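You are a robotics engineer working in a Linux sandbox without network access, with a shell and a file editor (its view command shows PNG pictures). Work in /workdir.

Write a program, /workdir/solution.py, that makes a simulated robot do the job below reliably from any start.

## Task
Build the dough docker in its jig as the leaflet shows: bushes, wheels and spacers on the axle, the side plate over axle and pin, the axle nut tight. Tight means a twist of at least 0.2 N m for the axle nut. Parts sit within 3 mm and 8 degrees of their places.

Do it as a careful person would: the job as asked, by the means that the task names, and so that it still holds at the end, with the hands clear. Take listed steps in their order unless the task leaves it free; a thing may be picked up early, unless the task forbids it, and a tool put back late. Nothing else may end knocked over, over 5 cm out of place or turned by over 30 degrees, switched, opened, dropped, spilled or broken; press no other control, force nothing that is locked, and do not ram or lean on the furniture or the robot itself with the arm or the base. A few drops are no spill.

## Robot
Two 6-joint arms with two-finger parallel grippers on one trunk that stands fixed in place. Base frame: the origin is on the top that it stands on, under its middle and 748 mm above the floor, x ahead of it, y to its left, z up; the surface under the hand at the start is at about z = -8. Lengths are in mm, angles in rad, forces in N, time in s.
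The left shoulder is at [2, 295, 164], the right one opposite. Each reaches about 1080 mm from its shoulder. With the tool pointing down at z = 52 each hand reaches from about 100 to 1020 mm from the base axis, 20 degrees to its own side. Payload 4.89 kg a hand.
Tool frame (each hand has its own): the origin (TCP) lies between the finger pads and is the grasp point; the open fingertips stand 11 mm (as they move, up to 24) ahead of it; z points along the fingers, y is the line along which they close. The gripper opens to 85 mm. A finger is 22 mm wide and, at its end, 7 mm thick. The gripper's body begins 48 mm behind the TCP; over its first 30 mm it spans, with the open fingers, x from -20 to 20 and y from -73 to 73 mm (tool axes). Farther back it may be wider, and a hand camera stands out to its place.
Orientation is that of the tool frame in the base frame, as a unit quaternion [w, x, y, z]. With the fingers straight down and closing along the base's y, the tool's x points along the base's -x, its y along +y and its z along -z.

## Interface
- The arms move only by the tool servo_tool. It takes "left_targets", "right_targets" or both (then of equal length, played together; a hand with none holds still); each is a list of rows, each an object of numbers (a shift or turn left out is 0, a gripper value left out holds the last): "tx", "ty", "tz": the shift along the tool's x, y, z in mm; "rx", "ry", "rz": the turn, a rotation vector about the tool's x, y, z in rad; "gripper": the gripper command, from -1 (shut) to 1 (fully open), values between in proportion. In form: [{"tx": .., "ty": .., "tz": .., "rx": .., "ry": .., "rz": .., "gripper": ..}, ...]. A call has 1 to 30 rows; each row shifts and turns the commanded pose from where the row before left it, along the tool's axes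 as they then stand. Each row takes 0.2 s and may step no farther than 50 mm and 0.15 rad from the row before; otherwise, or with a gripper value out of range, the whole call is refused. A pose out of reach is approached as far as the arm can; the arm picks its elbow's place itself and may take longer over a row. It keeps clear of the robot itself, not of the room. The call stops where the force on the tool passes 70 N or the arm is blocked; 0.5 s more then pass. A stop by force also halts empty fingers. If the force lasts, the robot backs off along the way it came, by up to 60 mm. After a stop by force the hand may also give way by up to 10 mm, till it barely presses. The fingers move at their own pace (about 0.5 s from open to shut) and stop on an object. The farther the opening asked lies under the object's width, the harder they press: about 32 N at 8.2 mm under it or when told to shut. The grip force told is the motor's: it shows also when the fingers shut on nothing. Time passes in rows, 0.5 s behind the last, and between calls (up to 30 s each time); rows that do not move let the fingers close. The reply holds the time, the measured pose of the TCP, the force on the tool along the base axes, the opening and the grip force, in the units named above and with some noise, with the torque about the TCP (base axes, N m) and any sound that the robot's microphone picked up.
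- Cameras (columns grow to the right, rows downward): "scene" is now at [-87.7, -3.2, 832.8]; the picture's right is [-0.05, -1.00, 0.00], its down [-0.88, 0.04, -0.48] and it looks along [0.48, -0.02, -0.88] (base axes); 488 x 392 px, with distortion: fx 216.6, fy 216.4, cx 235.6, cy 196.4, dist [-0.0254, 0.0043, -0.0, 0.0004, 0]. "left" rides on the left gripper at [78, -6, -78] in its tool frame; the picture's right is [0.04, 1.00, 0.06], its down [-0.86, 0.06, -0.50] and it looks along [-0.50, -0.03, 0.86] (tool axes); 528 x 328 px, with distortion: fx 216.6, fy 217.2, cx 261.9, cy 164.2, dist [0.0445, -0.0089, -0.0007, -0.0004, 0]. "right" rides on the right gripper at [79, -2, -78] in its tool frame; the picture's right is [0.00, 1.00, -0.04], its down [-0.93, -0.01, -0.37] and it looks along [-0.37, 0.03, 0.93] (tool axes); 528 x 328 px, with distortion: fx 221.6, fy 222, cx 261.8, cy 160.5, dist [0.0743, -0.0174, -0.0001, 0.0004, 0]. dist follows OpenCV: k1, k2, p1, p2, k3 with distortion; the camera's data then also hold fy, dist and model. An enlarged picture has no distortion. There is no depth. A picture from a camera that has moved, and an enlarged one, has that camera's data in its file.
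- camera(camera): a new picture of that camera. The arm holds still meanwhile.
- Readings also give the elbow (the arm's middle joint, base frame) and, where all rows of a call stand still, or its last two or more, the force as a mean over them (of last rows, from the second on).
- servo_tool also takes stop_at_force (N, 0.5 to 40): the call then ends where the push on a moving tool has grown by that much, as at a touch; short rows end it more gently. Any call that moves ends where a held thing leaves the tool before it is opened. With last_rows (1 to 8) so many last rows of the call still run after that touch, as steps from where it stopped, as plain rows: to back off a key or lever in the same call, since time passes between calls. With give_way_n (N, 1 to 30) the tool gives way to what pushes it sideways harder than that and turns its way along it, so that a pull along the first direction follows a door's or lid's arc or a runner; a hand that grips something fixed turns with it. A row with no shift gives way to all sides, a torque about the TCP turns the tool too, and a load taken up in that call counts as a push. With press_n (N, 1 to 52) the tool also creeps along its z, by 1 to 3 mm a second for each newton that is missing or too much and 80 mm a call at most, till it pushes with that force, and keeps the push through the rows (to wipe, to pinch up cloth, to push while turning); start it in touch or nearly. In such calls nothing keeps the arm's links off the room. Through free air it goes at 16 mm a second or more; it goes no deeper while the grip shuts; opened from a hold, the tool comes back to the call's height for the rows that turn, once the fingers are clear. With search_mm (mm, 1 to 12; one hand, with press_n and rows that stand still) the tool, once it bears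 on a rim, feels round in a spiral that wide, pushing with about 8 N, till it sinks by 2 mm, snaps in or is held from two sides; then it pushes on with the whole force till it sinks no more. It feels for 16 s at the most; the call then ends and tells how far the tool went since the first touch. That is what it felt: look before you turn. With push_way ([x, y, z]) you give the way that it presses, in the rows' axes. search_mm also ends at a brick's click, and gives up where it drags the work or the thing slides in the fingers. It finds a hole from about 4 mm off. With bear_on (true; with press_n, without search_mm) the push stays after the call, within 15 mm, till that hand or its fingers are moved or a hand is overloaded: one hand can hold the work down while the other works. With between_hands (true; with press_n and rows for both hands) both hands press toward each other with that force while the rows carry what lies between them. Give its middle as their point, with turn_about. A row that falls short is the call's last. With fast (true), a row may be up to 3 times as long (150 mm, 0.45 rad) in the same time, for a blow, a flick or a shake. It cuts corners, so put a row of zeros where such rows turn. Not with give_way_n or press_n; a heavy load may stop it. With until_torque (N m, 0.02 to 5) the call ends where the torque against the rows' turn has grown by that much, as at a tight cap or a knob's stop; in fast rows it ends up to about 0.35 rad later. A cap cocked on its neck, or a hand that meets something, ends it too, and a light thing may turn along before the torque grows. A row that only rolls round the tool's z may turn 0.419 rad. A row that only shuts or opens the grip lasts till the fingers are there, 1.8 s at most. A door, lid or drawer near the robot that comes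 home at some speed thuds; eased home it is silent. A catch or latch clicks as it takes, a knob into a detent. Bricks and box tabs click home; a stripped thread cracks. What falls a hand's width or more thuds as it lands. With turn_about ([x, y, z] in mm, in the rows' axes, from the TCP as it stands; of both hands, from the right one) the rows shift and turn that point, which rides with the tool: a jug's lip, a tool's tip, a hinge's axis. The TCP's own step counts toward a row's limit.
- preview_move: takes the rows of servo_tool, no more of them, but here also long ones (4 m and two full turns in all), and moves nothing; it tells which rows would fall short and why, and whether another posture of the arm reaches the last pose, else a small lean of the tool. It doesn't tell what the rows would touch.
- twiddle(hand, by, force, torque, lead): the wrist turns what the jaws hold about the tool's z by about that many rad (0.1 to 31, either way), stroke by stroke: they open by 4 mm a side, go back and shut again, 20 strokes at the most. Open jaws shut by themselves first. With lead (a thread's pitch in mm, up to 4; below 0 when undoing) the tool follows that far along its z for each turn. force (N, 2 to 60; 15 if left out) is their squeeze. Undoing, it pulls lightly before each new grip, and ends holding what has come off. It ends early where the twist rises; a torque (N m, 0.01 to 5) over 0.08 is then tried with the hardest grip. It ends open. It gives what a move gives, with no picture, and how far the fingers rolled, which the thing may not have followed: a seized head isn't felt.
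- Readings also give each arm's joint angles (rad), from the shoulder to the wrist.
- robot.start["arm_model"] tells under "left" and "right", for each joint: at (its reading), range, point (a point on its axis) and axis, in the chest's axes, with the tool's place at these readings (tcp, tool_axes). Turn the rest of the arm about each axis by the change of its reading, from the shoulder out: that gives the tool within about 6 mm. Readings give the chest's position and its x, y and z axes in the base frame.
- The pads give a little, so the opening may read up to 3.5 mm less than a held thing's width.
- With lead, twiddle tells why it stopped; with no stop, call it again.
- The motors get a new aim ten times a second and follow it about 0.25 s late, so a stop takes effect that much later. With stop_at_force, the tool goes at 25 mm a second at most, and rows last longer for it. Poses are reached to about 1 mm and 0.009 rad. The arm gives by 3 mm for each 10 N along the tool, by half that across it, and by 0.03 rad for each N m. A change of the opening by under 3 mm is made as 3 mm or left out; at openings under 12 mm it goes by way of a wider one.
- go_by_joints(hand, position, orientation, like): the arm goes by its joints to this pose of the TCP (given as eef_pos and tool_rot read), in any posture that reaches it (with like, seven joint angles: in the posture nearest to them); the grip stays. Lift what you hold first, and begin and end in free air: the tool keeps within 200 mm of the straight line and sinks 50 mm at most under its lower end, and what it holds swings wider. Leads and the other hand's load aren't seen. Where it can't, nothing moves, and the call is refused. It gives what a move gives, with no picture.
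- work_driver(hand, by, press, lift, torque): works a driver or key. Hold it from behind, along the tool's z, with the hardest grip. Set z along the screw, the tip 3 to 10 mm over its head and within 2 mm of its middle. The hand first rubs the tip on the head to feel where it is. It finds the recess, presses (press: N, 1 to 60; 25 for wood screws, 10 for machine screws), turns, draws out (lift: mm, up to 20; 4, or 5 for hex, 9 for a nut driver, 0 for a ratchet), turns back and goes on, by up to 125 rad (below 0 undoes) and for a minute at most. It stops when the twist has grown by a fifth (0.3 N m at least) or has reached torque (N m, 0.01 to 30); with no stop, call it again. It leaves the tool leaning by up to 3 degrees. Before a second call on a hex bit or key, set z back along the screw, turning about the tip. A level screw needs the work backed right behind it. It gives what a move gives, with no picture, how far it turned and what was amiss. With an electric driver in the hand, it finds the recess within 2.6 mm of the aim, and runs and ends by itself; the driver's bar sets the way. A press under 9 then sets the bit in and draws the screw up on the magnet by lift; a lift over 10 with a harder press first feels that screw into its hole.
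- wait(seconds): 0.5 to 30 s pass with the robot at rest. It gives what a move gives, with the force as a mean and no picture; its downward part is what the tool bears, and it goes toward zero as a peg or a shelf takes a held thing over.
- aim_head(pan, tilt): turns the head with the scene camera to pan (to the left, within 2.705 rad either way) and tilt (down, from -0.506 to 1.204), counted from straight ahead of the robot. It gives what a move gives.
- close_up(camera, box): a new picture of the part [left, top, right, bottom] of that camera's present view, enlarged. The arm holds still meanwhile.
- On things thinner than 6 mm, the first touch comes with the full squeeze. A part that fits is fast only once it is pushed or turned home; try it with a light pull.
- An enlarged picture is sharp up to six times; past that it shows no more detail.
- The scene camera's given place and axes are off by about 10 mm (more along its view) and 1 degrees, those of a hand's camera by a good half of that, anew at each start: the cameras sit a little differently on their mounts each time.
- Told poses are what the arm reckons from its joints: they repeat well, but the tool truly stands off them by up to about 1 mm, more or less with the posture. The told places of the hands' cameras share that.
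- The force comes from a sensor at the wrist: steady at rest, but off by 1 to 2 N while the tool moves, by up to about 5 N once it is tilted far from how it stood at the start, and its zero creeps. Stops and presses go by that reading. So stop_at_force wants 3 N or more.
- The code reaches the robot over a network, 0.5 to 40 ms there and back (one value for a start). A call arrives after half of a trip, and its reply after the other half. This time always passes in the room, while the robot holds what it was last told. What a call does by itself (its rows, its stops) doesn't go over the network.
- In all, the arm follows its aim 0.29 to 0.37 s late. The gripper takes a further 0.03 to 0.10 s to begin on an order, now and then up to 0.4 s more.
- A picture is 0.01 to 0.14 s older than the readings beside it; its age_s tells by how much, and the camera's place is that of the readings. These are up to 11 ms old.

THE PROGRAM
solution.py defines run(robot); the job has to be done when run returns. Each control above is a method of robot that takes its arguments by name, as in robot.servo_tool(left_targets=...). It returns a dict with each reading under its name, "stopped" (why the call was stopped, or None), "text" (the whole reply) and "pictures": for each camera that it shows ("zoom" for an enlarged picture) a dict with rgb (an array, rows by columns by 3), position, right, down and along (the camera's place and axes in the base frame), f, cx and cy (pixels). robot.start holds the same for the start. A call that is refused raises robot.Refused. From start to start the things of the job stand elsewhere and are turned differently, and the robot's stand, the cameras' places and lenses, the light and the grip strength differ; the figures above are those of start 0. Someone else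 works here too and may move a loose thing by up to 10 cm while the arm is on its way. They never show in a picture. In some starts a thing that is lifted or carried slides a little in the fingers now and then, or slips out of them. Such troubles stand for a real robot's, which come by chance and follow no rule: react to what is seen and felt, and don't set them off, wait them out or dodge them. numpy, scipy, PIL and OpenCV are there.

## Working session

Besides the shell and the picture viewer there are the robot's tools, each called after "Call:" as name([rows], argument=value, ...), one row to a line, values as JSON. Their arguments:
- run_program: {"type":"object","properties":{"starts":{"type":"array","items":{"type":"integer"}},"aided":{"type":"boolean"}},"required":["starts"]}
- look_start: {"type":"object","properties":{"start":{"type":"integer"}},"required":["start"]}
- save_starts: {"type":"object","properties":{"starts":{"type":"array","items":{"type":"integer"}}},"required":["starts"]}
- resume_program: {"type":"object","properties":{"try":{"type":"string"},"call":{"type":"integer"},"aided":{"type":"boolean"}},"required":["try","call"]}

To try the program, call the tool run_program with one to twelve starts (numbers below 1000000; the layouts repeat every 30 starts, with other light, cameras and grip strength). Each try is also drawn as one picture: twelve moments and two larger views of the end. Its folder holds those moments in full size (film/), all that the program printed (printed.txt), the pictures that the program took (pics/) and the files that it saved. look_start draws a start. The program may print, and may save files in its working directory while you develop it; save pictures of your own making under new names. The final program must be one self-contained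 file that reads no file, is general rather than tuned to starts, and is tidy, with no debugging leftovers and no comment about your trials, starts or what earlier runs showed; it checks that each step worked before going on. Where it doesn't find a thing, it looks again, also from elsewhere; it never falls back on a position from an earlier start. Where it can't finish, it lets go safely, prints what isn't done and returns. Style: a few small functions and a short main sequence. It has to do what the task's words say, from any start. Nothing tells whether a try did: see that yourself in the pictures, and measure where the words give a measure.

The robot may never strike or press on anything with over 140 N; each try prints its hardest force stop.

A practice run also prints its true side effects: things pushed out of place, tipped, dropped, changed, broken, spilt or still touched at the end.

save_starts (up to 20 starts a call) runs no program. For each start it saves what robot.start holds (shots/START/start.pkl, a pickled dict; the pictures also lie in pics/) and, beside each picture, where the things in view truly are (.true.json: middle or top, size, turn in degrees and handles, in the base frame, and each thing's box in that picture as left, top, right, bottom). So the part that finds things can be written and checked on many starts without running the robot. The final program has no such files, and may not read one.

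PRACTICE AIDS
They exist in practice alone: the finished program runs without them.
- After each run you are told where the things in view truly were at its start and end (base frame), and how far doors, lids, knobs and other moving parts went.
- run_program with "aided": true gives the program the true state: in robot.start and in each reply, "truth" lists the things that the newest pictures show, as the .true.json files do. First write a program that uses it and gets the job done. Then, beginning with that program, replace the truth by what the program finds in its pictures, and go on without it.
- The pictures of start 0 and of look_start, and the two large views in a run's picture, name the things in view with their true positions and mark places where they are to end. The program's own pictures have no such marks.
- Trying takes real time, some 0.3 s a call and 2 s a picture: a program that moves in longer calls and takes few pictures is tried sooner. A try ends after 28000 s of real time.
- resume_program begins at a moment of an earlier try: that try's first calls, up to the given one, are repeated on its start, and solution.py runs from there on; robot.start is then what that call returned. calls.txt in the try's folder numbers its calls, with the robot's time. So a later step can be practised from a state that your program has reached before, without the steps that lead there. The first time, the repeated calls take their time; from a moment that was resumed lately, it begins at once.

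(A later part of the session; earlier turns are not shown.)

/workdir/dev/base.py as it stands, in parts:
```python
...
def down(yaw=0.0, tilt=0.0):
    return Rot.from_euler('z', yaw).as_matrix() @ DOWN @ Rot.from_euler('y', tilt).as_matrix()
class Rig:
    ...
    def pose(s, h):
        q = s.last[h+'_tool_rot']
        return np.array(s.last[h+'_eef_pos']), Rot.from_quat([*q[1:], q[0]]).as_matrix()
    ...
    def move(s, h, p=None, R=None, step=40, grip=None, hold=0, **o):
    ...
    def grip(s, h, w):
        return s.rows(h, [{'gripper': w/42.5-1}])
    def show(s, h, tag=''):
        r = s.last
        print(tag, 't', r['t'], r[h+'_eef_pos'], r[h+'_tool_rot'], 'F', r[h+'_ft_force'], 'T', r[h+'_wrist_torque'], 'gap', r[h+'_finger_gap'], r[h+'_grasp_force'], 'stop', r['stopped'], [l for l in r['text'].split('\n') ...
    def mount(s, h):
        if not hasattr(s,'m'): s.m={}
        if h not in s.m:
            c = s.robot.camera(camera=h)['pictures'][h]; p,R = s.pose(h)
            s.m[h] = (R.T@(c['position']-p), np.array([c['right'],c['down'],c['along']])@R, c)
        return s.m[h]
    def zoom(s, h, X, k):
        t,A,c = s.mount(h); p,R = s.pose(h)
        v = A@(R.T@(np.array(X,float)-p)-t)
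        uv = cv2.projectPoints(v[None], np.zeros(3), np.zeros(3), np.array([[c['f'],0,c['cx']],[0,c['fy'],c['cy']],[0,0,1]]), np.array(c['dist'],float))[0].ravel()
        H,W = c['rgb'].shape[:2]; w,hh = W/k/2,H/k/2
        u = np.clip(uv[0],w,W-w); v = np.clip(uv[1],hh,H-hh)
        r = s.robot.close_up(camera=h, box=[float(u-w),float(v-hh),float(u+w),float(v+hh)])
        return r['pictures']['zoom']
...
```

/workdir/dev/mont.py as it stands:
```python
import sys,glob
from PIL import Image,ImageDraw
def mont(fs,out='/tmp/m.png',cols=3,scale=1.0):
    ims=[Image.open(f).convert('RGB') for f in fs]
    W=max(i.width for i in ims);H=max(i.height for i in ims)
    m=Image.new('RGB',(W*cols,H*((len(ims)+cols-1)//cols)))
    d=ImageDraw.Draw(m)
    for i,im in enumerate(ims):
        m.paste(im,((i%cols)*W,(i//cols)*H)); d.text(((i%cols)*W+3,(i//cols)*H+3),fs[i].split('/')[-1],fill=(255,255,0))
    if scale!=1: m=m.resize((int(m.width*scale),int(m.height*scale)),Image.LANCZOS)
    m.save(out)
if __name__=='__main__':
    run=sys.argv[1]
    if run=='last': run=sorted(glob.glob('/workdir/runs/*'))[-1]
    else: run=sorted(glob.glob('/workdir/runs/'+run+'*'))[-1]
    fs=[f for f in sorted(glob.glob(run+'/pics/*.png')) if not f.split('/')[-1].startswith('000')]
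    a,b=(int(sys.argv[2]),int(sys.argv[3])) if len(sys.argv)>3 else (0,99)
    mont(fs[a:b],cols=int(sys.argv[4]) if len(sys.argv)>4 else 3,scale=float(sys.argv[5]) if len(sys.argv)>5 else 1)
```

View /tmp/m.png

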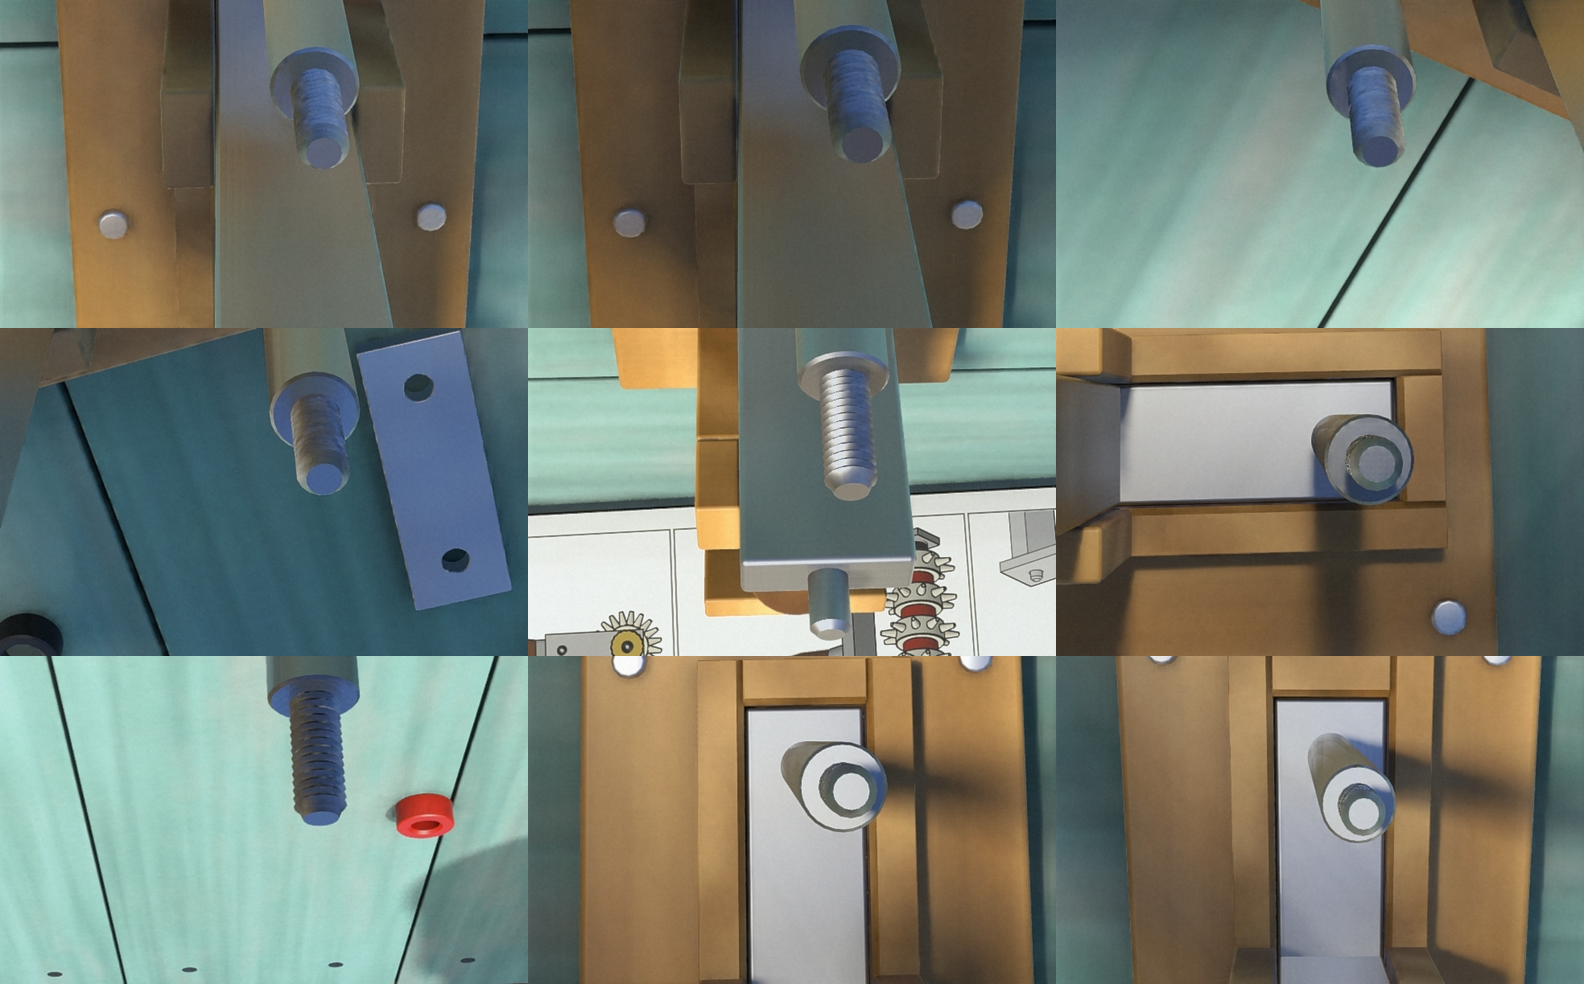

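View /tmp/m1.png

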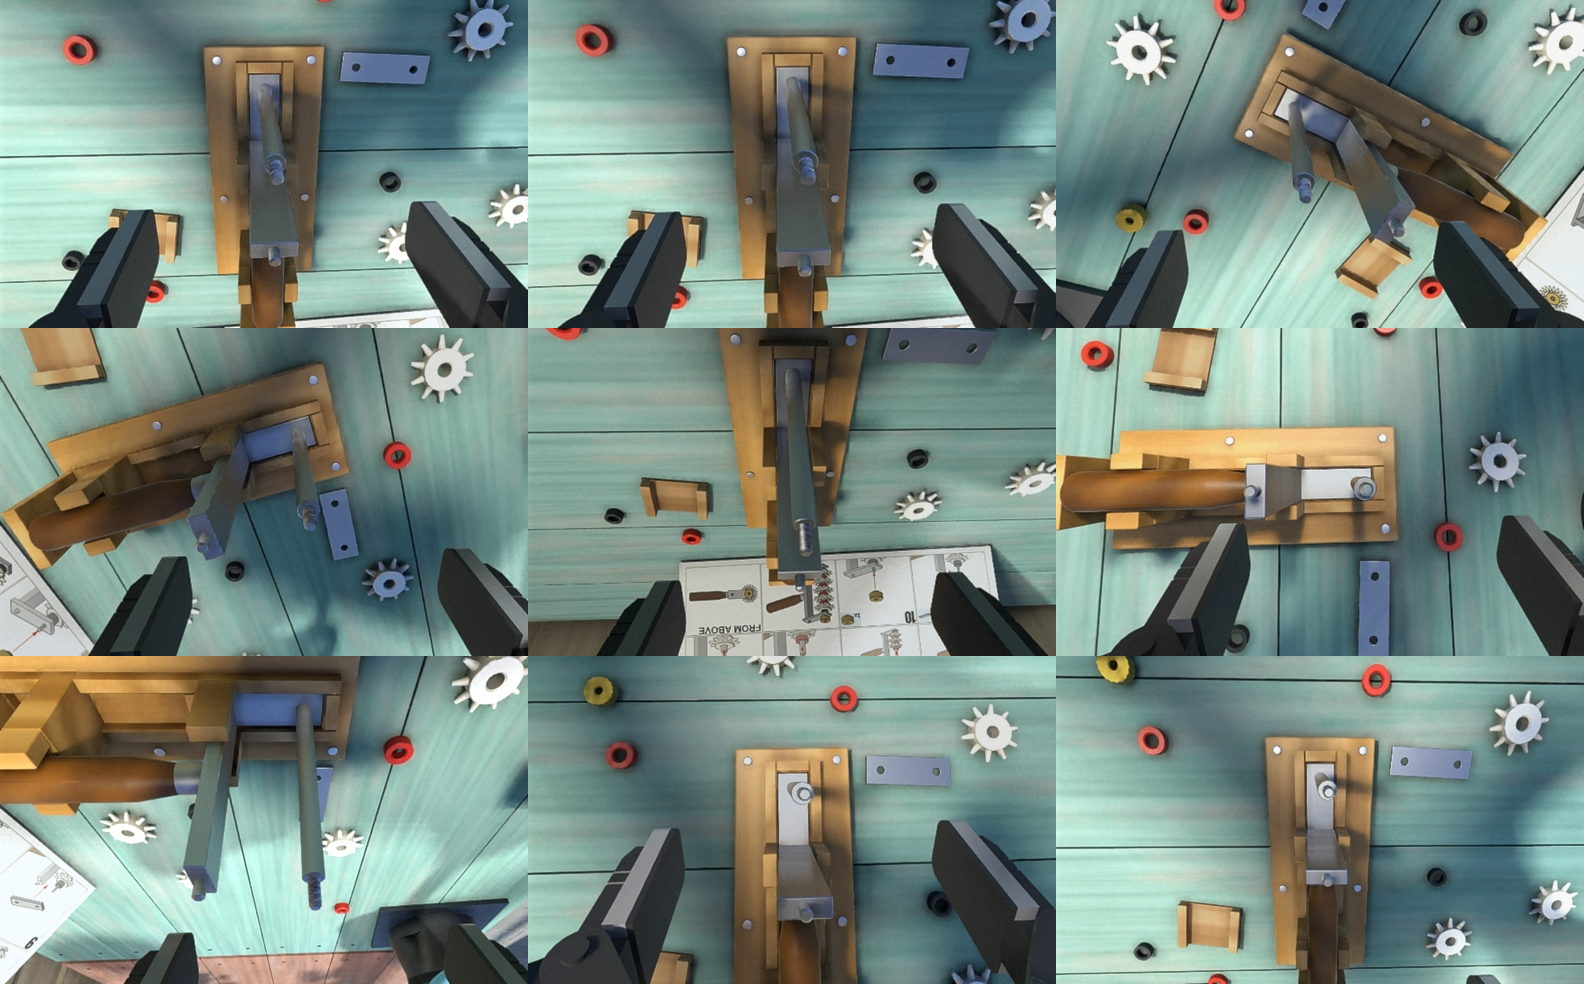

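```bash
cd /workdir; cat > dev/v0.py <<'EOF'
import numpy as np, cv2, pickle
from scipy.spatial.transform import Rotation as Rot
from scipy.optimize import least_squares
from scipy.ndimage import map_coordinates
np.set_printoptions(precision=2, suppress=True, linewidth=160)
def circle(r,x=0,n=40):
    a=np.arange(n+1)*2*np.pi/n; return np.c_[x+r*np.cos(a),r*np.sin(a)]
def poly(c,step=2.0,n=None):
    c=np.array(c,float); out=[]
    for a,b in zip(c[:-1],c[1:]): out.append(np.linspace(a,b,n or max(2,int(np.linalg.norm(b-a)/step)),endpoint=False))
    return np.vstack(out+[c[-1:]])
def rect(x0,x1,w,n=10): return poly([(x0,-w),(x1,-w),(x1,w),(x0,w),(x0,-w)],n=n)
def seg(loop,z):
    p=np.c_[loop,np.full(len(loop),z)]; return np.stack([p[:-1],p[1:]],1)
class View:
    def __init__(s,pic):
        s.pic=pic; s.C=np.array(pic['position'],float); s.A=np.array([pic['right'],pic['down'],pic['along']]); s.f=pic['f']; s.c=np.array([pic['cx'],pic['cy']])
        im=cv2.GaussianBlur(np.sqrt(pic['rgb'].astype(np.float32)+8),(0,0),1.0)
        s.gx=cv2.Sobel(im,-1,1,0)/8; s.gy=cv2.Sobel(im,-1,0,1)/8
        s.xx=(s.gx**2).sum(2); s.yy=(s.gy**2).sum(2); s.xy=(s.gx*s.gy).sum(2)
        e=s.xx+s.yy; n=e+3*np.median(e)
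        s.G=np.dstack([(s.xx-s.yy)/n,2*s.xy/n])
    def proj(s,X,cal):
        v=((X-s.C)@s.A.T-cal[:3])@Rot.from_rotvec(cal[3:6]/100).as_matrix().T
        return s.c+s.f*(1+(cal[6]/100 if len(cal)>6 else 0))*v[...,:2]/v[...,2:]
    def search(s,uv,reach):
        m=uv.mean(1); d=uv[:,1]-uv[:,0]; ph=2*np.arctan2(d[:,0],-d[:,1])
        H,W=s.G.shape[:2]; P=700; G=np.pad(s.G,((P,P),(P,P),(0,0))); acc=0
        for (x,y),a in zip(np.round(m).astype(int)+P,ph):
            acc=acc+G[y-reach:y+reach+1,x-reach:x+reach+1]@np.array([np.cos(a),np.sin(a)],np.float32)
        acc/=len(m); j,i=np.unravel_index(acc.argmax(),acc.shape)
        return np.array([i-reach,j-reach]),acc.max()
    def snap(s,uv,reach):
        m=uv.mean(1); d=uv[:,1]-uv[:,0]; n=np.c_[-d[:,1],d[:,0]]; n/=np.linalg.norm(n,axis=1)[:,None]
        t=np.linspace(-2*reach,2*reach,41); p=m[:,None]+t[:,None]*n[:,None]
        S=lambda a: map_coordinates(a,[p[...,1],p[...,0]],order=1)
        e=np.sqrt(np.maximum(0,S(s.xx)*n[:,:1]**2+2*S(s.xy)*n[:,:1]*n[:,1:]+S(s.yy)*n[:,1:]**2))
        pk=(e>np.roll(e,1,1))&(e>=np.roll(e,-1,1)); pk[:,[0,-1]]=False
        w=e*pk*np.exp(-(t/reach)**2/2); k=w.argmax(1)
        return p[np.arange(len(m)),k],n,np.minimum(1,w.max(1)/0.2)
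def place(S,pose):
    c,s=np.cos(pose[3]),np.sin(pose[3]); return S@np.array([[c,s,0],[-s,c,0],[0,0,1]])+pose[:3]
def draw(v,uv,k=1):
    im=cv2.resize(v.pic['rgb'],None,fx=k,fy=k,interpolation=cv2.INTER_CUBIC)
    for p in uv.mean(1): cv2.circle(im,tuple(np.round(((p+.5)*k-.5)*16).astype(int)),16,(255,0,0),-1,cv2.LINE_AA,4)
    return im
def save(ims,out='/tmp/m.png',cols=3):
    ims=list(ims)+[ims[0]*0]*(-len(ims)%cols)
    cv2.imwrite(out,np.vstack([np.hstack(ims[i:i+cols]) for i in range(0,len(ims),cols)])[...,::-1])
EOF
cat > dev/t1.py <<'EOF'
from v0 import *
D=pickle.load(open('d3.pkl','rb'))['data']
V={n:[View(d['pic']) for d in D if d['name']==n] for n in ('wheel','plate','axle','pin','frame')}
def pins(r0,r1,w0,w1,z):
    out=[]
    for k in range(10):
        S=seg(poly([(r0,-w0),(r1,-w1),(r1,w1),(r0,w0)],n=3),z)[[0,1,2,4,6,7,8]]
        out.append(place(S,np.array([0,0,0,k*np.pi/5])))
    return np.vstack(out)
def wheel(p): return place(np.vstack([seg(circle(p[4]),0),seg(circle(p[5]),0),pins(19,p[6],p[7],p[8],p[9])]),p)
def plate(p): return place(np.vstack([seg(rect(p[4],p[5],p[6]),0),seg(circle(p[8],p[7],20),0),seg(circle(p[9],-p[7],20),0)]),p)
def axle(p): return place(np.vstack([seg(circle(p[4],0,20),0),seg(circle(p[5]),p[6])]),np.r_[p[:3],0])
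def pin(p): return place(np.vstack([seg(circle(p[4],0,20),0),seg(rect(p[5],p[6],p[7]),p[8])]),p)
def solve(items,nc):
    x=np.concatenate([np.zeros(nc)]+[np.array(i[2],float) for i in items]); idx=np.cumsum([nc]+[len(i[2]) for i in items])
    def uvs(x): return [v.proj(f(x[idx[k]:idx[k+1]]),x[:nc]) for k,(f,vs,_) in enumerate(items) for v in vs]
    views=[v for i in items for v in i[1]]; x0=x.copy()
    for it,(reach,sr) in enumerate(((4,110),(4,20),(3,6),(2,0),(1.5,0),(1.5,0))):
        obs=[]
        for v,uv in zip(views,uvs(x)):
            sh,sc=v.search(uv,sr)
            if it in(0,5): print((tuple(map(int,sh)),round(float(sc),2)),end='')
            obs.append(v.snap(uv+sh,reach))
        def res(x): return np.concatenate([((uv.mean(1)-p)*n).sum(1)*w for uv,(p,n,w) in zip(uvs(x),obs)]+[(x-x0)*0.01])
        if it==0: x=least_squares(res,x).x
        r=least_squares(res,x,loss='cauchy',f_scale=reach/3); x=r.x
        print('\n',it,np.median(abs(r.fun)),x[:nc])
    for k in range(len(items)): print(x[idx[k]:idx[k+1]])
    return x,[draw(v,uv) for v,uv in zip(views,uvs(x))]
if __name__=='__main__':
  for nc in (7,6):
    x,ims=solve([(wheel,V['wheel'],[225,121,5.5,np.radians(129),16.5,7,26.5,2.7,1.5,-6.7]),(plate,V['plate'],[250,43,-3,np.radians(-99),-37.5,37.5,12.5,24.5,3.7,3.7])],nc)
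    x,ims2=solve([(axle,V['axle'],[251.5,-62,154,0,1.8,5,-17]),(pin,V['pin'],[300,-67,147,-0.1,1.8,-5,5,12.5,-10])],nc)
  save(ims[:2]+ims[5:6]+ims[10:12]+ims[15:16]+ims2[:1]+ims2[6:8]+ims2[9:10]+ims2[15:17])
EOF
cd dev; time python3 t1.py | grep -v '^$'
```

```text
((26, 16), 0.6)((18, 1), 0.85)((22, 17), 0.77)((25, 18), 0.68)((25, 19), 0.73)((24, 17), 0.58)((24, 14), 0.83)((22, 15), 0.66)((37, 8), 0.65)((18, 8), 0.79)((5, 11), 0.6)((8, 1), 0.76)((14, 14), 0.91)((18, 9), 0.43)((30, 9), 0.53)((12, 11), 0.64)((4, 11), 0.62)((20, 22), 0.63)((10, 8), 0.61)((0, 5), 0.64)
 0 0.5647124683792628 [-3.54 -3.59  4.47  0.71  0.38 -0.11  0.44]
 1 0.45129253230756083 [-3.58 -3.66  4.74  0.75  0.37 -0.08  0.28]
 2 0.4301916818057402 [-3.54 -3.68  4.68  0.76  0.39 -0.09  0.33]
 3 0.40306082278861677 [-3.56 -3.71  4.76  0.75  0.39 -0.08  0.3 ]
 4 0.36787511888533525 [-3.54 -3.74  4.81  0.76  0.4  -0.08  0.27]
((0, 0), 0.83)((0, 0), 0.93)((0, 0), 0.87)((0, 0), 0.87)((0, 0), 0.9)((0, 0), 0.45)((0, 0), 0.93)((0, 0), 0.93)((0, 0), 0.94)((0, 0), 0.94)((0, 0), 0.86)((0, 0), 0.99)((0, 0), 0.99)((0, 0), 0.45)((0, 0), 0.53)((0, 0), 0.88)((0, 0), 0.79)((0, 0), 0.78)((0, 0), 0.97)((0, 0), 0.99)
 5 0.3423307817351279 [-3.53 -3.73  4.85  0.76  0.4  -0.08  0.25]
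[224.71 121.17   4.84   2.26  16.52   5.7   26.66   2.63   1.32  -5.49]
[249.48  42.78  -3.12  -1.72 -37.36  37.21  12.17  25.07   3.76   3.75]
((52, -25), 0.42)((61, -25), 0.43)((50, -22), 0.43)((55, -17), 0.44)((56, -11), 0.4)((53, -25), 0.73)((56, -16), 0.44)((54, -28), 0.8)((41, -12), 0.81)((49, -15), 0.65)((57, -16), 0.6)((57, -23), 0.52)((47, -18), 0.49)((40, -6), 0.57)((45, -25), 0.63)((50, -10), 0.37)((58, -18), 0.67)((38, -3), 0.72)
 0 1.0628026268469875 [-6.02  4.03  0.95 -0.81 -0.13 -0.86 -2.68]
 1 0.9060940465441342 [-7.18  5.24 -2.15 -1.48 -0.8  -0.56 -0.61]
 2 0.7130254409697772 [-7.18  5.25 -2.89 -1.48 -0.81 -0.62 -0.05]
 3 0.48649461433572516 [-7.17  5.13 -3.3  -1.41 -0.79 -0.67  0.2 ]
 4 0.38271584022466 [-7.32  4.98 -4.08 -1.32 -0.87 -0.68  0.64]
((0, 0), 0.23)((0, 0), 0.41)((0, 0), 0.49)((0, 0), 0.42)((0, 0), 0.32)((0, 0), 0.93)((0, 0), 0.42)((0, 0), 0.97)((0, 0), 0.93)((0, 0), 0.59)((0, 0), 0.8)((0, 0), 0.75)((0, 0), 0.72)((0, 0), 0.57)((0, 0), 0.94)((0, 0), 0.66)((0, 0), 0.85)((0, 0), 0.87)
 5 0.36107531870046444 [-7.38  5.   -4.18 -1.33 -0.91 -0.66  0.7 ]
[251.49 -61.89 155.18   0.     1.92   4.95 -15.97]
[301.33 -67.05 147.84  -0.1    1.97  -4.77   4.84  12.51  -9.39]
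((26, 16), 0.6)((18, 1), 0.85)((22, 17), 0.77)((25, 18), 0.68)((25, 19), 0.73)((24, 17), 0.58)((24, 14), 0.83)((22, 15), 0.66)((37, 8), 0.65)((18, 8), 0.79)((5, 11), 0.6)((8, 1), 0.76)((14, 14), 0.91)((18, 9), 0.43)((30, 9), 0.53)((12, 11), 0.64)((4, 11), 0.62)((20, 22), 0.63)((10, 8), 0.61)((0, 5), 0.64)
 0 0.5639584828064921 [-3.53 -3.62  5.12  0.73  0.39 -0.11]
 1 0.4600538452953198 [-3.56 -3.69  5.16  0.77  0.38 -0.09]
 2 0.4420121136147237 [-3.56 -3.7   5.16  0.77  0.38 -0.08]
 3 0.4040224572980885 [-3.55 -3.75  5.18  0.78  0.39 -0.08]
 4 0.36738465704537204 [-3.54 -3.77  5.2   0.79  0.4  -0.08]
((0, 0), 0.83)((0, 0), 0.93)((0, 0), 0.86)((0, 0), 0.87)((0, 0), 0.89)((0, 0), 0.45)((0, 0), 0.93)((0, 0), 0.93)((0, 0), 0.93)((0, 0), 0.94)((0, 0), 0.87)((0, 0), 0.99)((0, 0), 0.99)((0, 0), 0.45)((0, 0), 0.53)((0, 0), 0.88)((0, 0), 0.79)((0, 0), 0.79)((0, 0), 0.97)((0, 0), 0.99)
 5 0.3371231753267386 [-3.53 -3.78  5.2   0.79  0.4  -0.08]
[224.71 121.17   4.83   2.26  16.52   5.7   26.66   2.63   1.32  -5.5 ]
[249.46  42.77  -3.09  -1.72 -37.36  37.21  12.18  25.08   3.75   3.74]
((52, -25), 0.42)((61, -25), 0.43)((50, -22), 0.43)((55, -17), 0.44)((56, -11), 0.4)((53, -25), 0.73)((56, -16), 0.44)((54, -28), 0.8)((41, -12), 0.81)((49, -15), 0.65)((57, -16), 0.6)((57, -23), 0.52)((47, -18), 0.49)((40, -6), 0.57)((45, -25), 0.63)((50, -10), 0.37)((58, -18), 0.67)((38, -3), 0.72)
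 0 1.0849064373016257 [-6.48  4.32 -3.29 -0.98 -0.4  -0.78]
 1 0.8797554786291806 [-7.21  5.24 -3.11 -1.47 -0.82 -0.57]
 2 0.7527304241450105 [-7.22  5.34 -2.94 -1.53 -0.83 -0.61]
 3 0.4992022140682961 [-7.19  5.17 -2.95 -1.43 -0.8  -0.66]
 4 0.38940864812356557 [-7.19  5.13 -2.95 -1.41 -0.8  -0.69]
((0, 0), 0.25)((0, 0), 0.41)((0, 0), 0.49)((0, 0), 0.42)((0, 0), 0.3)((0, 0), 0.93)((0, 0), 0.43)((0, 0), 0.97)((0, 0), 0.93)((0, 0), 0.62)((0, 0), 0.79)((0, 0), 0.75)((0, 0), 0.72)((0, 0), 0.59)((0, 0), 0.94)((0, 0), 0.65)((0, 0), 0.87)((0, 0), 0.87)
 5 0.42532073740187953 [-7.17  5.12 -2.96 -1.4  -0.79 -0.7 ]
[251.48 -61.9  155.06  -0.     1.93   4.94 -15.83]
[301.27 -67.06 147.84  -0.1    1.97  -4.76   4.83  12.5   -9.4 ]
real	0m31.626s
user	0m47.952s
sys	0m0.500s
```

View /tmp/m.png

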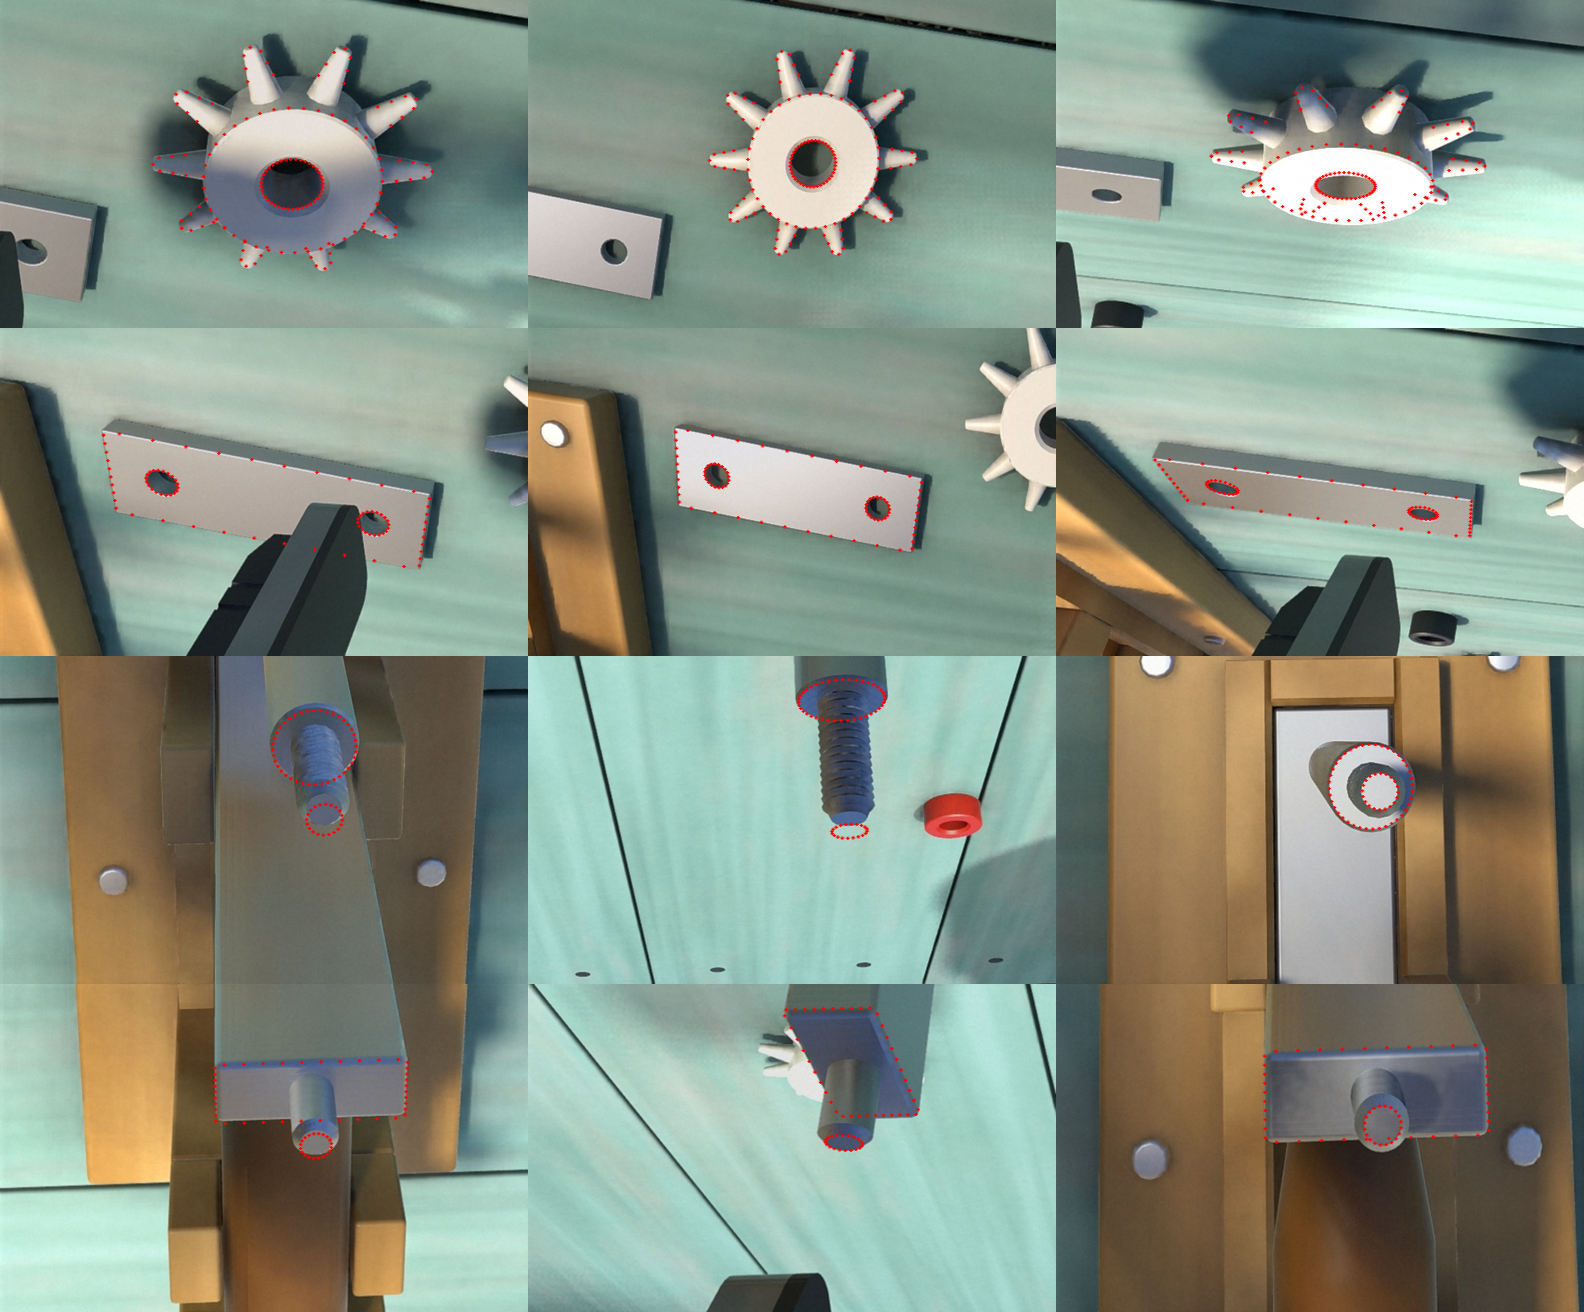

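```bash
cd /workdir; cat > dev/e4.py <<'EOF'
def run(robot):
    g = Rig(robot); data=[]
    def shot(h,X,k,name):
        z=g.zoom(h,X,k); data.append(dict(name=name,hand=h,pic=z,pose=g.pose(h),X=np.array(X,float),q=g.last[h+'_joint angles']))
    g.mount('left');g.mount('right')
    g.move('left',[400,420,330],down(0)); h='right'
    ax=np.array([251.5,-61.9,154.])
    def pick(X,yaw,w,z,name,tilt=0):
        g.move(h,[*X,230],down(yaw,tilt),grip=w+14); g.move(h,[*X,60]); shot(h,[*X,0],3,name); g.move(h,[*X,z],step=10,hold=1)
        g.grip(h,0); g.show(h,'grip '+name); shot(h,[*X,0],3,name+'_in')
        g.move(h,[*X,230])
    def thread(name,off):
        g.move(h,ax+[0,0,70],down(-0.1)); shot(h,ax+[0,0,25],2,name+'_hover')
        g.move(h,ax+[0,0,off+12],step=15,hold=1); g.show(h,'above')
        g.move(h,ax+[0,0,-42],step=2,stop_at_force=8); g.show(h,'down')
        g.grip(h,g.last[h+'_finger_gap']+12); g.show(h,'open')
        g.move(h,ax+[0,0,60],step=20); g.show(h,'up'); shot(h,[251.5,-62,40],3,name+'_stack')
    pick([364,50],0,18,17.5,'bush'); thread('bush',20)
    pick([225,121],np.radians(129-108),50,14.5,'wheel'); thread('wheel',16)
    pick([178,-6],0,23,17.5,'spacer'); thread('spacer',20)
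    pick([249.5,42.8],-1.72+np.pi,25,17,'plate')
    c=np.array([276.4,-64.5,154])
    g.move(h,c+[0,0,70],down(-0.103)); shot(h,c+[0,0,25],2,'plate_hover')
    g.move(h,c+[0,0,30],step=15,hold=1); g.show(h,'above')
    g.move(h,c+[0,0,0],step=1.5,stop_at_force=8); g.show(h,'down')
    g.grip(h,40); g.move(h,c+[0,0,70]); shot(h,c,3,'plate_on')
    pick([149+6.5,-218],0,25,18.5,'nut',0.3)
    g.move(h,[266.5,-190,230]); g.move(h,[266.5,-190,30]); g.move(h,[266.5,-190,10],step=1.5,stop_at_force=4); g.show(h,'put'); g.grip(h,40); g.move(h,[266.5,-190,230])
    pick([260,-190],0,25,20,'nut2')
    g.move(h,ax+[0,0,70],down(-0.1)); shot(h,ax+[0,0,25],2,'nut_hover')
    g.move(h,ax+[0,0,35],step=15,hold=1); g.show(h,'above')
    g.move(h,ax+[0,0,10],step=1,stop_at_force=5); g.show(h,'down')
    shot(h,ax,3,'nut_on')
    for k in range(5):
        g.last=robot.twiddle(hand=h,by=20,lead=1.0,torque=0.35); g.show(h,'tw'); shot(h,ax,3,'nut_on')
        if 'twist' in g.last['text']: break
    g.move(h,ax+[0,0,70]); shot(h,ax,3,'nut_on')
    pickle.dump(dict(data=data,m=g.m),open('d4.pkl','wb'))
EOF
sed -i "s/if not l.startswith(('left_','right_','t:','chest','head'))/if not l.startswith(('left_','right_','t:','chest','head','stopped','left joints','right joints'))/" dev/base.py
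cat dev/base.py dev/e4.py > solution.py
```

```text
(no output)
```

Call:
run_program(starts=[0], aided=true)

```text
start 0: the program ran to its end; ended at 284 s after 94 calls; force stops 0; side effects: none; picture: runs/006_start0/film.png
truly, at the start (base frame, mm): end bush middle [414.0, -274.0, -3.0], turned -53.0 degrees; pin wheel middle [125.0, -65.0, -1.0], turned -32.0 degrees; spacer ring middle [178.0, -6.0, -3.0], turned -53.0 degrees; pin wheel middle [408.0, 178.0, -1.0], turned 2.0 degrees; spacer ring middle [222.0, 307.0, -3.0], turned 155.0 degrees; spacer ring middle [206.0, -205.0, -3.0], turned -18.0 degrees; pin wheel middle [225.0, 121.0, -1.0], turned 129.0 degrees; spacer ring middle [467.0, -203.0, -3.0], turned -11.0 degrees; pin wheel middle [439.0, 64.0, -1.0], turned 104.0 degrees; end bush middle [364.0, 50.0, -3.0], turned 175.0 degrees; side plate middle [250.0, 43.0, -5.0], turned -99.0 degrees; axle nut middle [149.0, -218.0, -1.0], turned -153.0 degrees; leaflet middle [633.0, -33.0, 126.0], turned -93.0 degrees; docker frame middle [335.0, -71.0, 81.0], turned -96.0 degrees; wooden rest middle [392.0, -196.0, -1.0], turned -104.0 degrees
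truly, at the end (base frame, mm): end bush middle [414.0, -274.0, -3.0], turned -53.0 degrees; pin wheel middle [125.0, -65.0, -1.0], turned -32.0 degrees; spacer ring middle [252.0, -62.0, 40.0], turned -57.0 degrees; pin wheel middle [408.0, 178.0, -1.0], turned 2.0 degrees; spacer ring middle [222.0, 307.0, -3.0], turned 155.0 degrees; pin wheel middle [199.0, -383.0, -1.0], turned 160.0 degrees; spacer ring middle [206.0, -205.0, -3.0], turned -18.0 degrees; pin wheel middle [252.0, -62.0, 29.0], turned 99.0 degrees; spacer ring middle [467.0, -203.0, -3.0], turned -11.0 degrees; pin wheel middle [439.0, 64.0, -1.0], turned 104.0 degrees; side plate middle [276.0, -65.0, 141.0], turned 174.0 degrees; axle nut middle [251.0, -62.0, 151.0], turned 166.0 degrees; docker frame middle [335.0, -70.0, 81.0], turned -96.0 degrees; wooden rest middle [392.0, -196.0, -1.0], turned -104.0 degrees; leaflet middle [633.0, -33.0, 126.0], turned -93.0 degrees
0.0] gap 23.0 31.6 stop None []
down t 70.0 [252.0, -61.9, 113.9] [0.0, 0.049, 0.999, 0.002] F [0.5, 1.0, 0.7] T [-0.16, 0.06, 0.02] gap 23.0 31.9 stop None []
open t 71.1 [252.0, -61.9, 113.9] [0.0, 0.049, 0.999, 0.002] F [0.5, 1.0, 0.4] T [-0.15, 0.05, 0.02] gap 35.1 0.1 stop None []
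up t 72.9 [250.9, -61.2, 214.1] [0.0, 0.049, 0.999, 0.002] F [-0.6, 0.8, -0.2] T [-0.12, -0.1, -0.01] gap 35.1 0.1 stop None []
grip plate t 80.4 [249.1, 42.5, 17.4] [0.0, -0.654, 0.756, -0.001] F [-0.2, 0.0, 0.6] T [-0.03, -0.04, 0.02] gap 25.4 31.9 stop None []
above t 86.6 [275.6, -64.0, 184.1] [0.001, 0.052, 0.999, -0.002] F [-0.1, 0.2, 0.3] T [-0.03, -0.04, 0.01] gap 25.4 31.9 stop None []
down t 90.7 [276.3, -63.9, 164.3] [0.0, 0.052, 0.999, -0.002] F [0.1, 1.1, 1.4] T [-0.15, -0.01, 0.01] gap 25.4 31.4 stop stopped in row 18 (right hand): the force on the tool changed by as much as was asked; the commanded pose now lies on the row's line, as far along as the tool got []
grip nut t 99.1 [155.5, -218.2, 18.8] [-0.15, 0.002, 0.989, -0.001] F [-0.1, 1.0, -0.5] T [-0.16, 0.02, 0.09] gap 25.0 31.6 stop None []
put t 106.5 [266.3, -189.5, 18.8] [-0.15, 0.002, 0.989, -0.001] F [0.6, 0.6, 0.5] T [-0.06, 0.02, 0.07] gap 25.0 31.2 stop stopped in row 10 (right hand): the force on the tool changed by as much as was asked; the commanded pose now lies on the row's line, as far along as the tool got []
grip nut2 t 115.0 [259.1, -190.5, 19.8] [-0.003, 0.001, 1.0, 0.001] F [0.8, 0.8, 1.8] T [-0.12, 0.09, 0.0] gap 24.6 31.8 stop None []
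above t 119.8 [251.6, -62.5, 189.0] [-0.001, 0.051, 0.999, -0.001] F [0.8, 0.3, 0.1] T [-0.05, 0.11, 0.01] gap 24.6 31.8 stop None []
down t 123.4 [251.4, -62.2, 177.4] [-0.001, 0.051, 0.999, -0.001] F [-0.2, 1.2, 0.9] T [-0.19, -0.03, 0.0] gap 24.6 31.4 stop stopped in row 15 (right hand): the force on the tool changed by as much as was asked; the commanded pose now lies on the row's line, as far along as the tool got []
tw t 185.4 [251.0, -62.1, 174.7] [0.001, 0.798, 0.603, 0.003] F [0.1, 1.2, 0.7] T [-0.17, -0.01, 0.01] gap 37.1 0.1 stop None ['fingers rolled: 17.453', 'strokes: 7']
tw t 246.1 [251.5, -61.9, 170.9] [0.0, 0.797, 0.604, -0.006] F [0.7, 0.2, -0.2] T [-0.03, 0.07, 0.01] gap 35.9 0.0 stop None ['fingers rolled: 15.708', 'strokes: 6']
tw t 282.7 [251.6, -61.4, 170.3] [0.0, 0.143, 0.99, -0.002] F [0.2, 0.5, 0.1] T [-0.07, 0.0, 0.0] gap 35.9 0.2 stop the twist at the wrist rose to the torque asked for ['fingers rolled: 5.219', 'strokes: 4']
```

```bash
cd /workdir; cat runs/006_start0/printed.txt | cut -c1-420; cp runs/006_start0/d4.pkl dev/; python3 dev/mont.py last 2 30 4 0.85
```

```text
grip bush t 10.9 [364.4, 50.6, 17.7] [0.0, 0.001, 1.0, 0.0] F [-1.0, 0.7, 0.3] T [-0.1, -0.15, 0.01] gap 17.6 31.8 stop None []
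above t 15.7 [251.8, -62.1, 185.4] [-0.002, 0.047, 0.999, 0.001] F [-0.1, 0.9, 0.3] T [-0.13, -0.03, 0.02] gap 17.6 31.9 stop None []
down t 24.4 [252.2, -61.8, 112.0] [-0.002, 0.047, 0.999, 0.001] F [0.0, 0.9, 0.0] T [-0.12, -0.02, 0.01] gap 17.6 32.0 stop None []
open t 25.5 [252.1, -61.8, 112.0] [0.003, 0.047, 0.999, 0.001] F [0.3, 0.5, 0.3] T [-0.08, 0.04, 0.0] gap 29.6 0.1 stop None []
up t 27.3 [252.0, -62.0, 213.5] [0.003, 0.048, 0.999, 0.002] F [-0.5, 0.6, -0.8] T [-0.09, -0.09, 0.0] gap 29.6 0.2 stop None []
grip wheel t 34.2 [224.7, 121.1, 14.9] [-0.002, -0.18, 0.984, 0.0] F [-0.2, 1.3, -0.2] T [-0.19, -0.03, 0.03] gap 51.1 32.1 stop None []
above t 39.2 [252.4, -62.0, 182.4] [-0.001, 0.047, 0.999, 0.001] F [-0.3, 0.3, -0.4] T [-0.05, -0.07, 0.04] gap 51.1 32.2 stop None []
down t 47.7 [252.4, -61.7, 110.9] [-0.001, 0.047, 0.999, 0.001] F [0.1, 0.0, 0.3] T [-0.02, -0.01, 0.02] gap 51.1 31.6 stop None []
open t 48.8 [252.4, -61.7, 110.9] [-0.001, 0.047, 0.999, 0.001] F [0.0, 0.3, 0.3] T [-0.05, -0.01, 0.02] gap 62.8 0.1 stop None []
up t 50.6 [251.2, -61.8, 213.7] [-0.001, 0.047, 0.999, 0.001] F [0.5, 1.1, -0.7] T [-0.16, 0.06, -0.01] gap 62.8 0.1 stop None []
grip spacer t 56.5 [178.0, -5.9, 18.0] [0.001, 0.003, 1.0, 0.0] F [-0.2, 0.6, 1.8] T [-0.13, 0.0, 0.01] gap 23.0 32.0 stop None []
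above t 61.1 [251.3, -61.5, 186.1] [0.0, 0.049, 0.999, 0.002] F [-0.5, 0.6, 0.4] T [-0.09, -0.07, 0.0] gap 23.0 31.6 stop None []
down t 70.0 [252.0, -61.9, 113.9] [0.0, 0.049, 0.999, 0.002] F [0.5, 1.0, 0.7] T [-0.16, 0.06, 0.02] gap 23.0 31.9 stop None []
open t 71.1 [252.0, -61.9, 113.9] [0.0, 0.049, 0.999, 0.002] F [0.5, 1.0, 0.4] T [-0.15, 0.05, 0.02] gap 35.1 0.1 stop None []
up t 72.9 [250.9, -61.2, 214.1] [0.0, 0.049, 0.999, 0.002] F [-0.6, 0.8, -0.2] T [-0.12, -0.1, -0.01] gap 35.1 0.1 stop None []
grip plate t 80.4 [249.1, 42.5, 17.4] [0.0, -0.654, 0.756, -0.001] F [-0.2, 0.0, 0.6] T [-0.03, -0.04, 0.02] gap 25.4 31.9 stop None []
above t 86.6 [275.6, -64.0, 184.1] [0.001, 0.052, 0.999, -0.002] F [-0.1, 0.2, 0.3] T [-0.03, -0.04, 0.01] gap 25.4 31.9 stop None []
down t 90.7 [276.3, -63.9, 164.3] [0.0, 0.052, 0.999, -0.002] F [0.1, 1.1, 1.4] T [-0.15, -0.01, 0.01] gap 25.4 31.4 stop stopped in row 18 (right hand): the force on the tool changed by as much as was asked; the commanded pose now lies on the row's line, as far along as the tool got []
grip nut t 99.1 [155.5, -218.2, 18.8] [-0.15, 0.002, 0.989, -0.001] F [-0.1, 1.0, -0.5] T [-0.16, 0.02, 0.09] gap 25.0 31.6 stop None []
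put t 106.5 [266.3, -189.5, 18.8] [-0.15, 0.002, 0.989, -0.001] F [0.6, 0.6, 0.5] T [-0.06, 0.02, 0.07] gap 25.0 31.2 stop stopped in row 10 (right hand): the force on the tool changed by as much as was asked; the commanded pose now lies on the row's line, as far along as the tool got []
grip nut2 t 115.0 [259.1, -190.5, 19.8] [-0.003, 0.001, 1.0, 0.001] F [0.8, 0.8, 1.8] T [-0.12, 0.09, 0.0] gap 24.6 31.8 stop None []
above t 119.8 [251.6, -62.5, 189.0] [-0.001, 0.051, 0.999, -0.001] F [0.8, 0.3, 0.1] T [-0.05, 0.11, 0.01] gap 24.6 31.8 stop None []
down t 123.4 [251.4, -62.2, 177.4] [-0.001, 0.051, 0.999, -0.001] F [-0.2, 1.2, 0.9] T [-0.19, -0.03, 0.0] gap 24.6 31.4 stop stopped in row 15 (right hand): the force on the tool changed by as much as was asked; the commanded pose now lies on the row's line, as far along as the tool got []
tw t 185.4 [251.0, -62.1, 174.7] [0.001, 0.798, 0.603, 0.003] F [0.1, 1.2, 0.7] T [-0.17, -0.01, 0.01] gap 37.1 0.1 stop None ['fingers rolled: 17.453', 'strokes: 7']
tw t 246.1 [251.5, -61.9, 170.9] [0.0, 0.797, 0.604, -0.006] F [0.7, 0.2, -0.2] T [-0.03, 0.07, 0.01] gap 35.9 0.0 stop None ['fingers rolled: 15.708', 'strokes: 6']
tw t 282.7 [251.6, -61.4, 170.3] [0.0, 0.143, 0.99, -0.002] F [0.2, 0.5, 0.1] T [-0.07, 0.0, 0.0] gap 35.9 0.2 stop the twist at the wrist rose to the torque asked for ['fingers rolled: 5.219', 'strokes: 4']
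```

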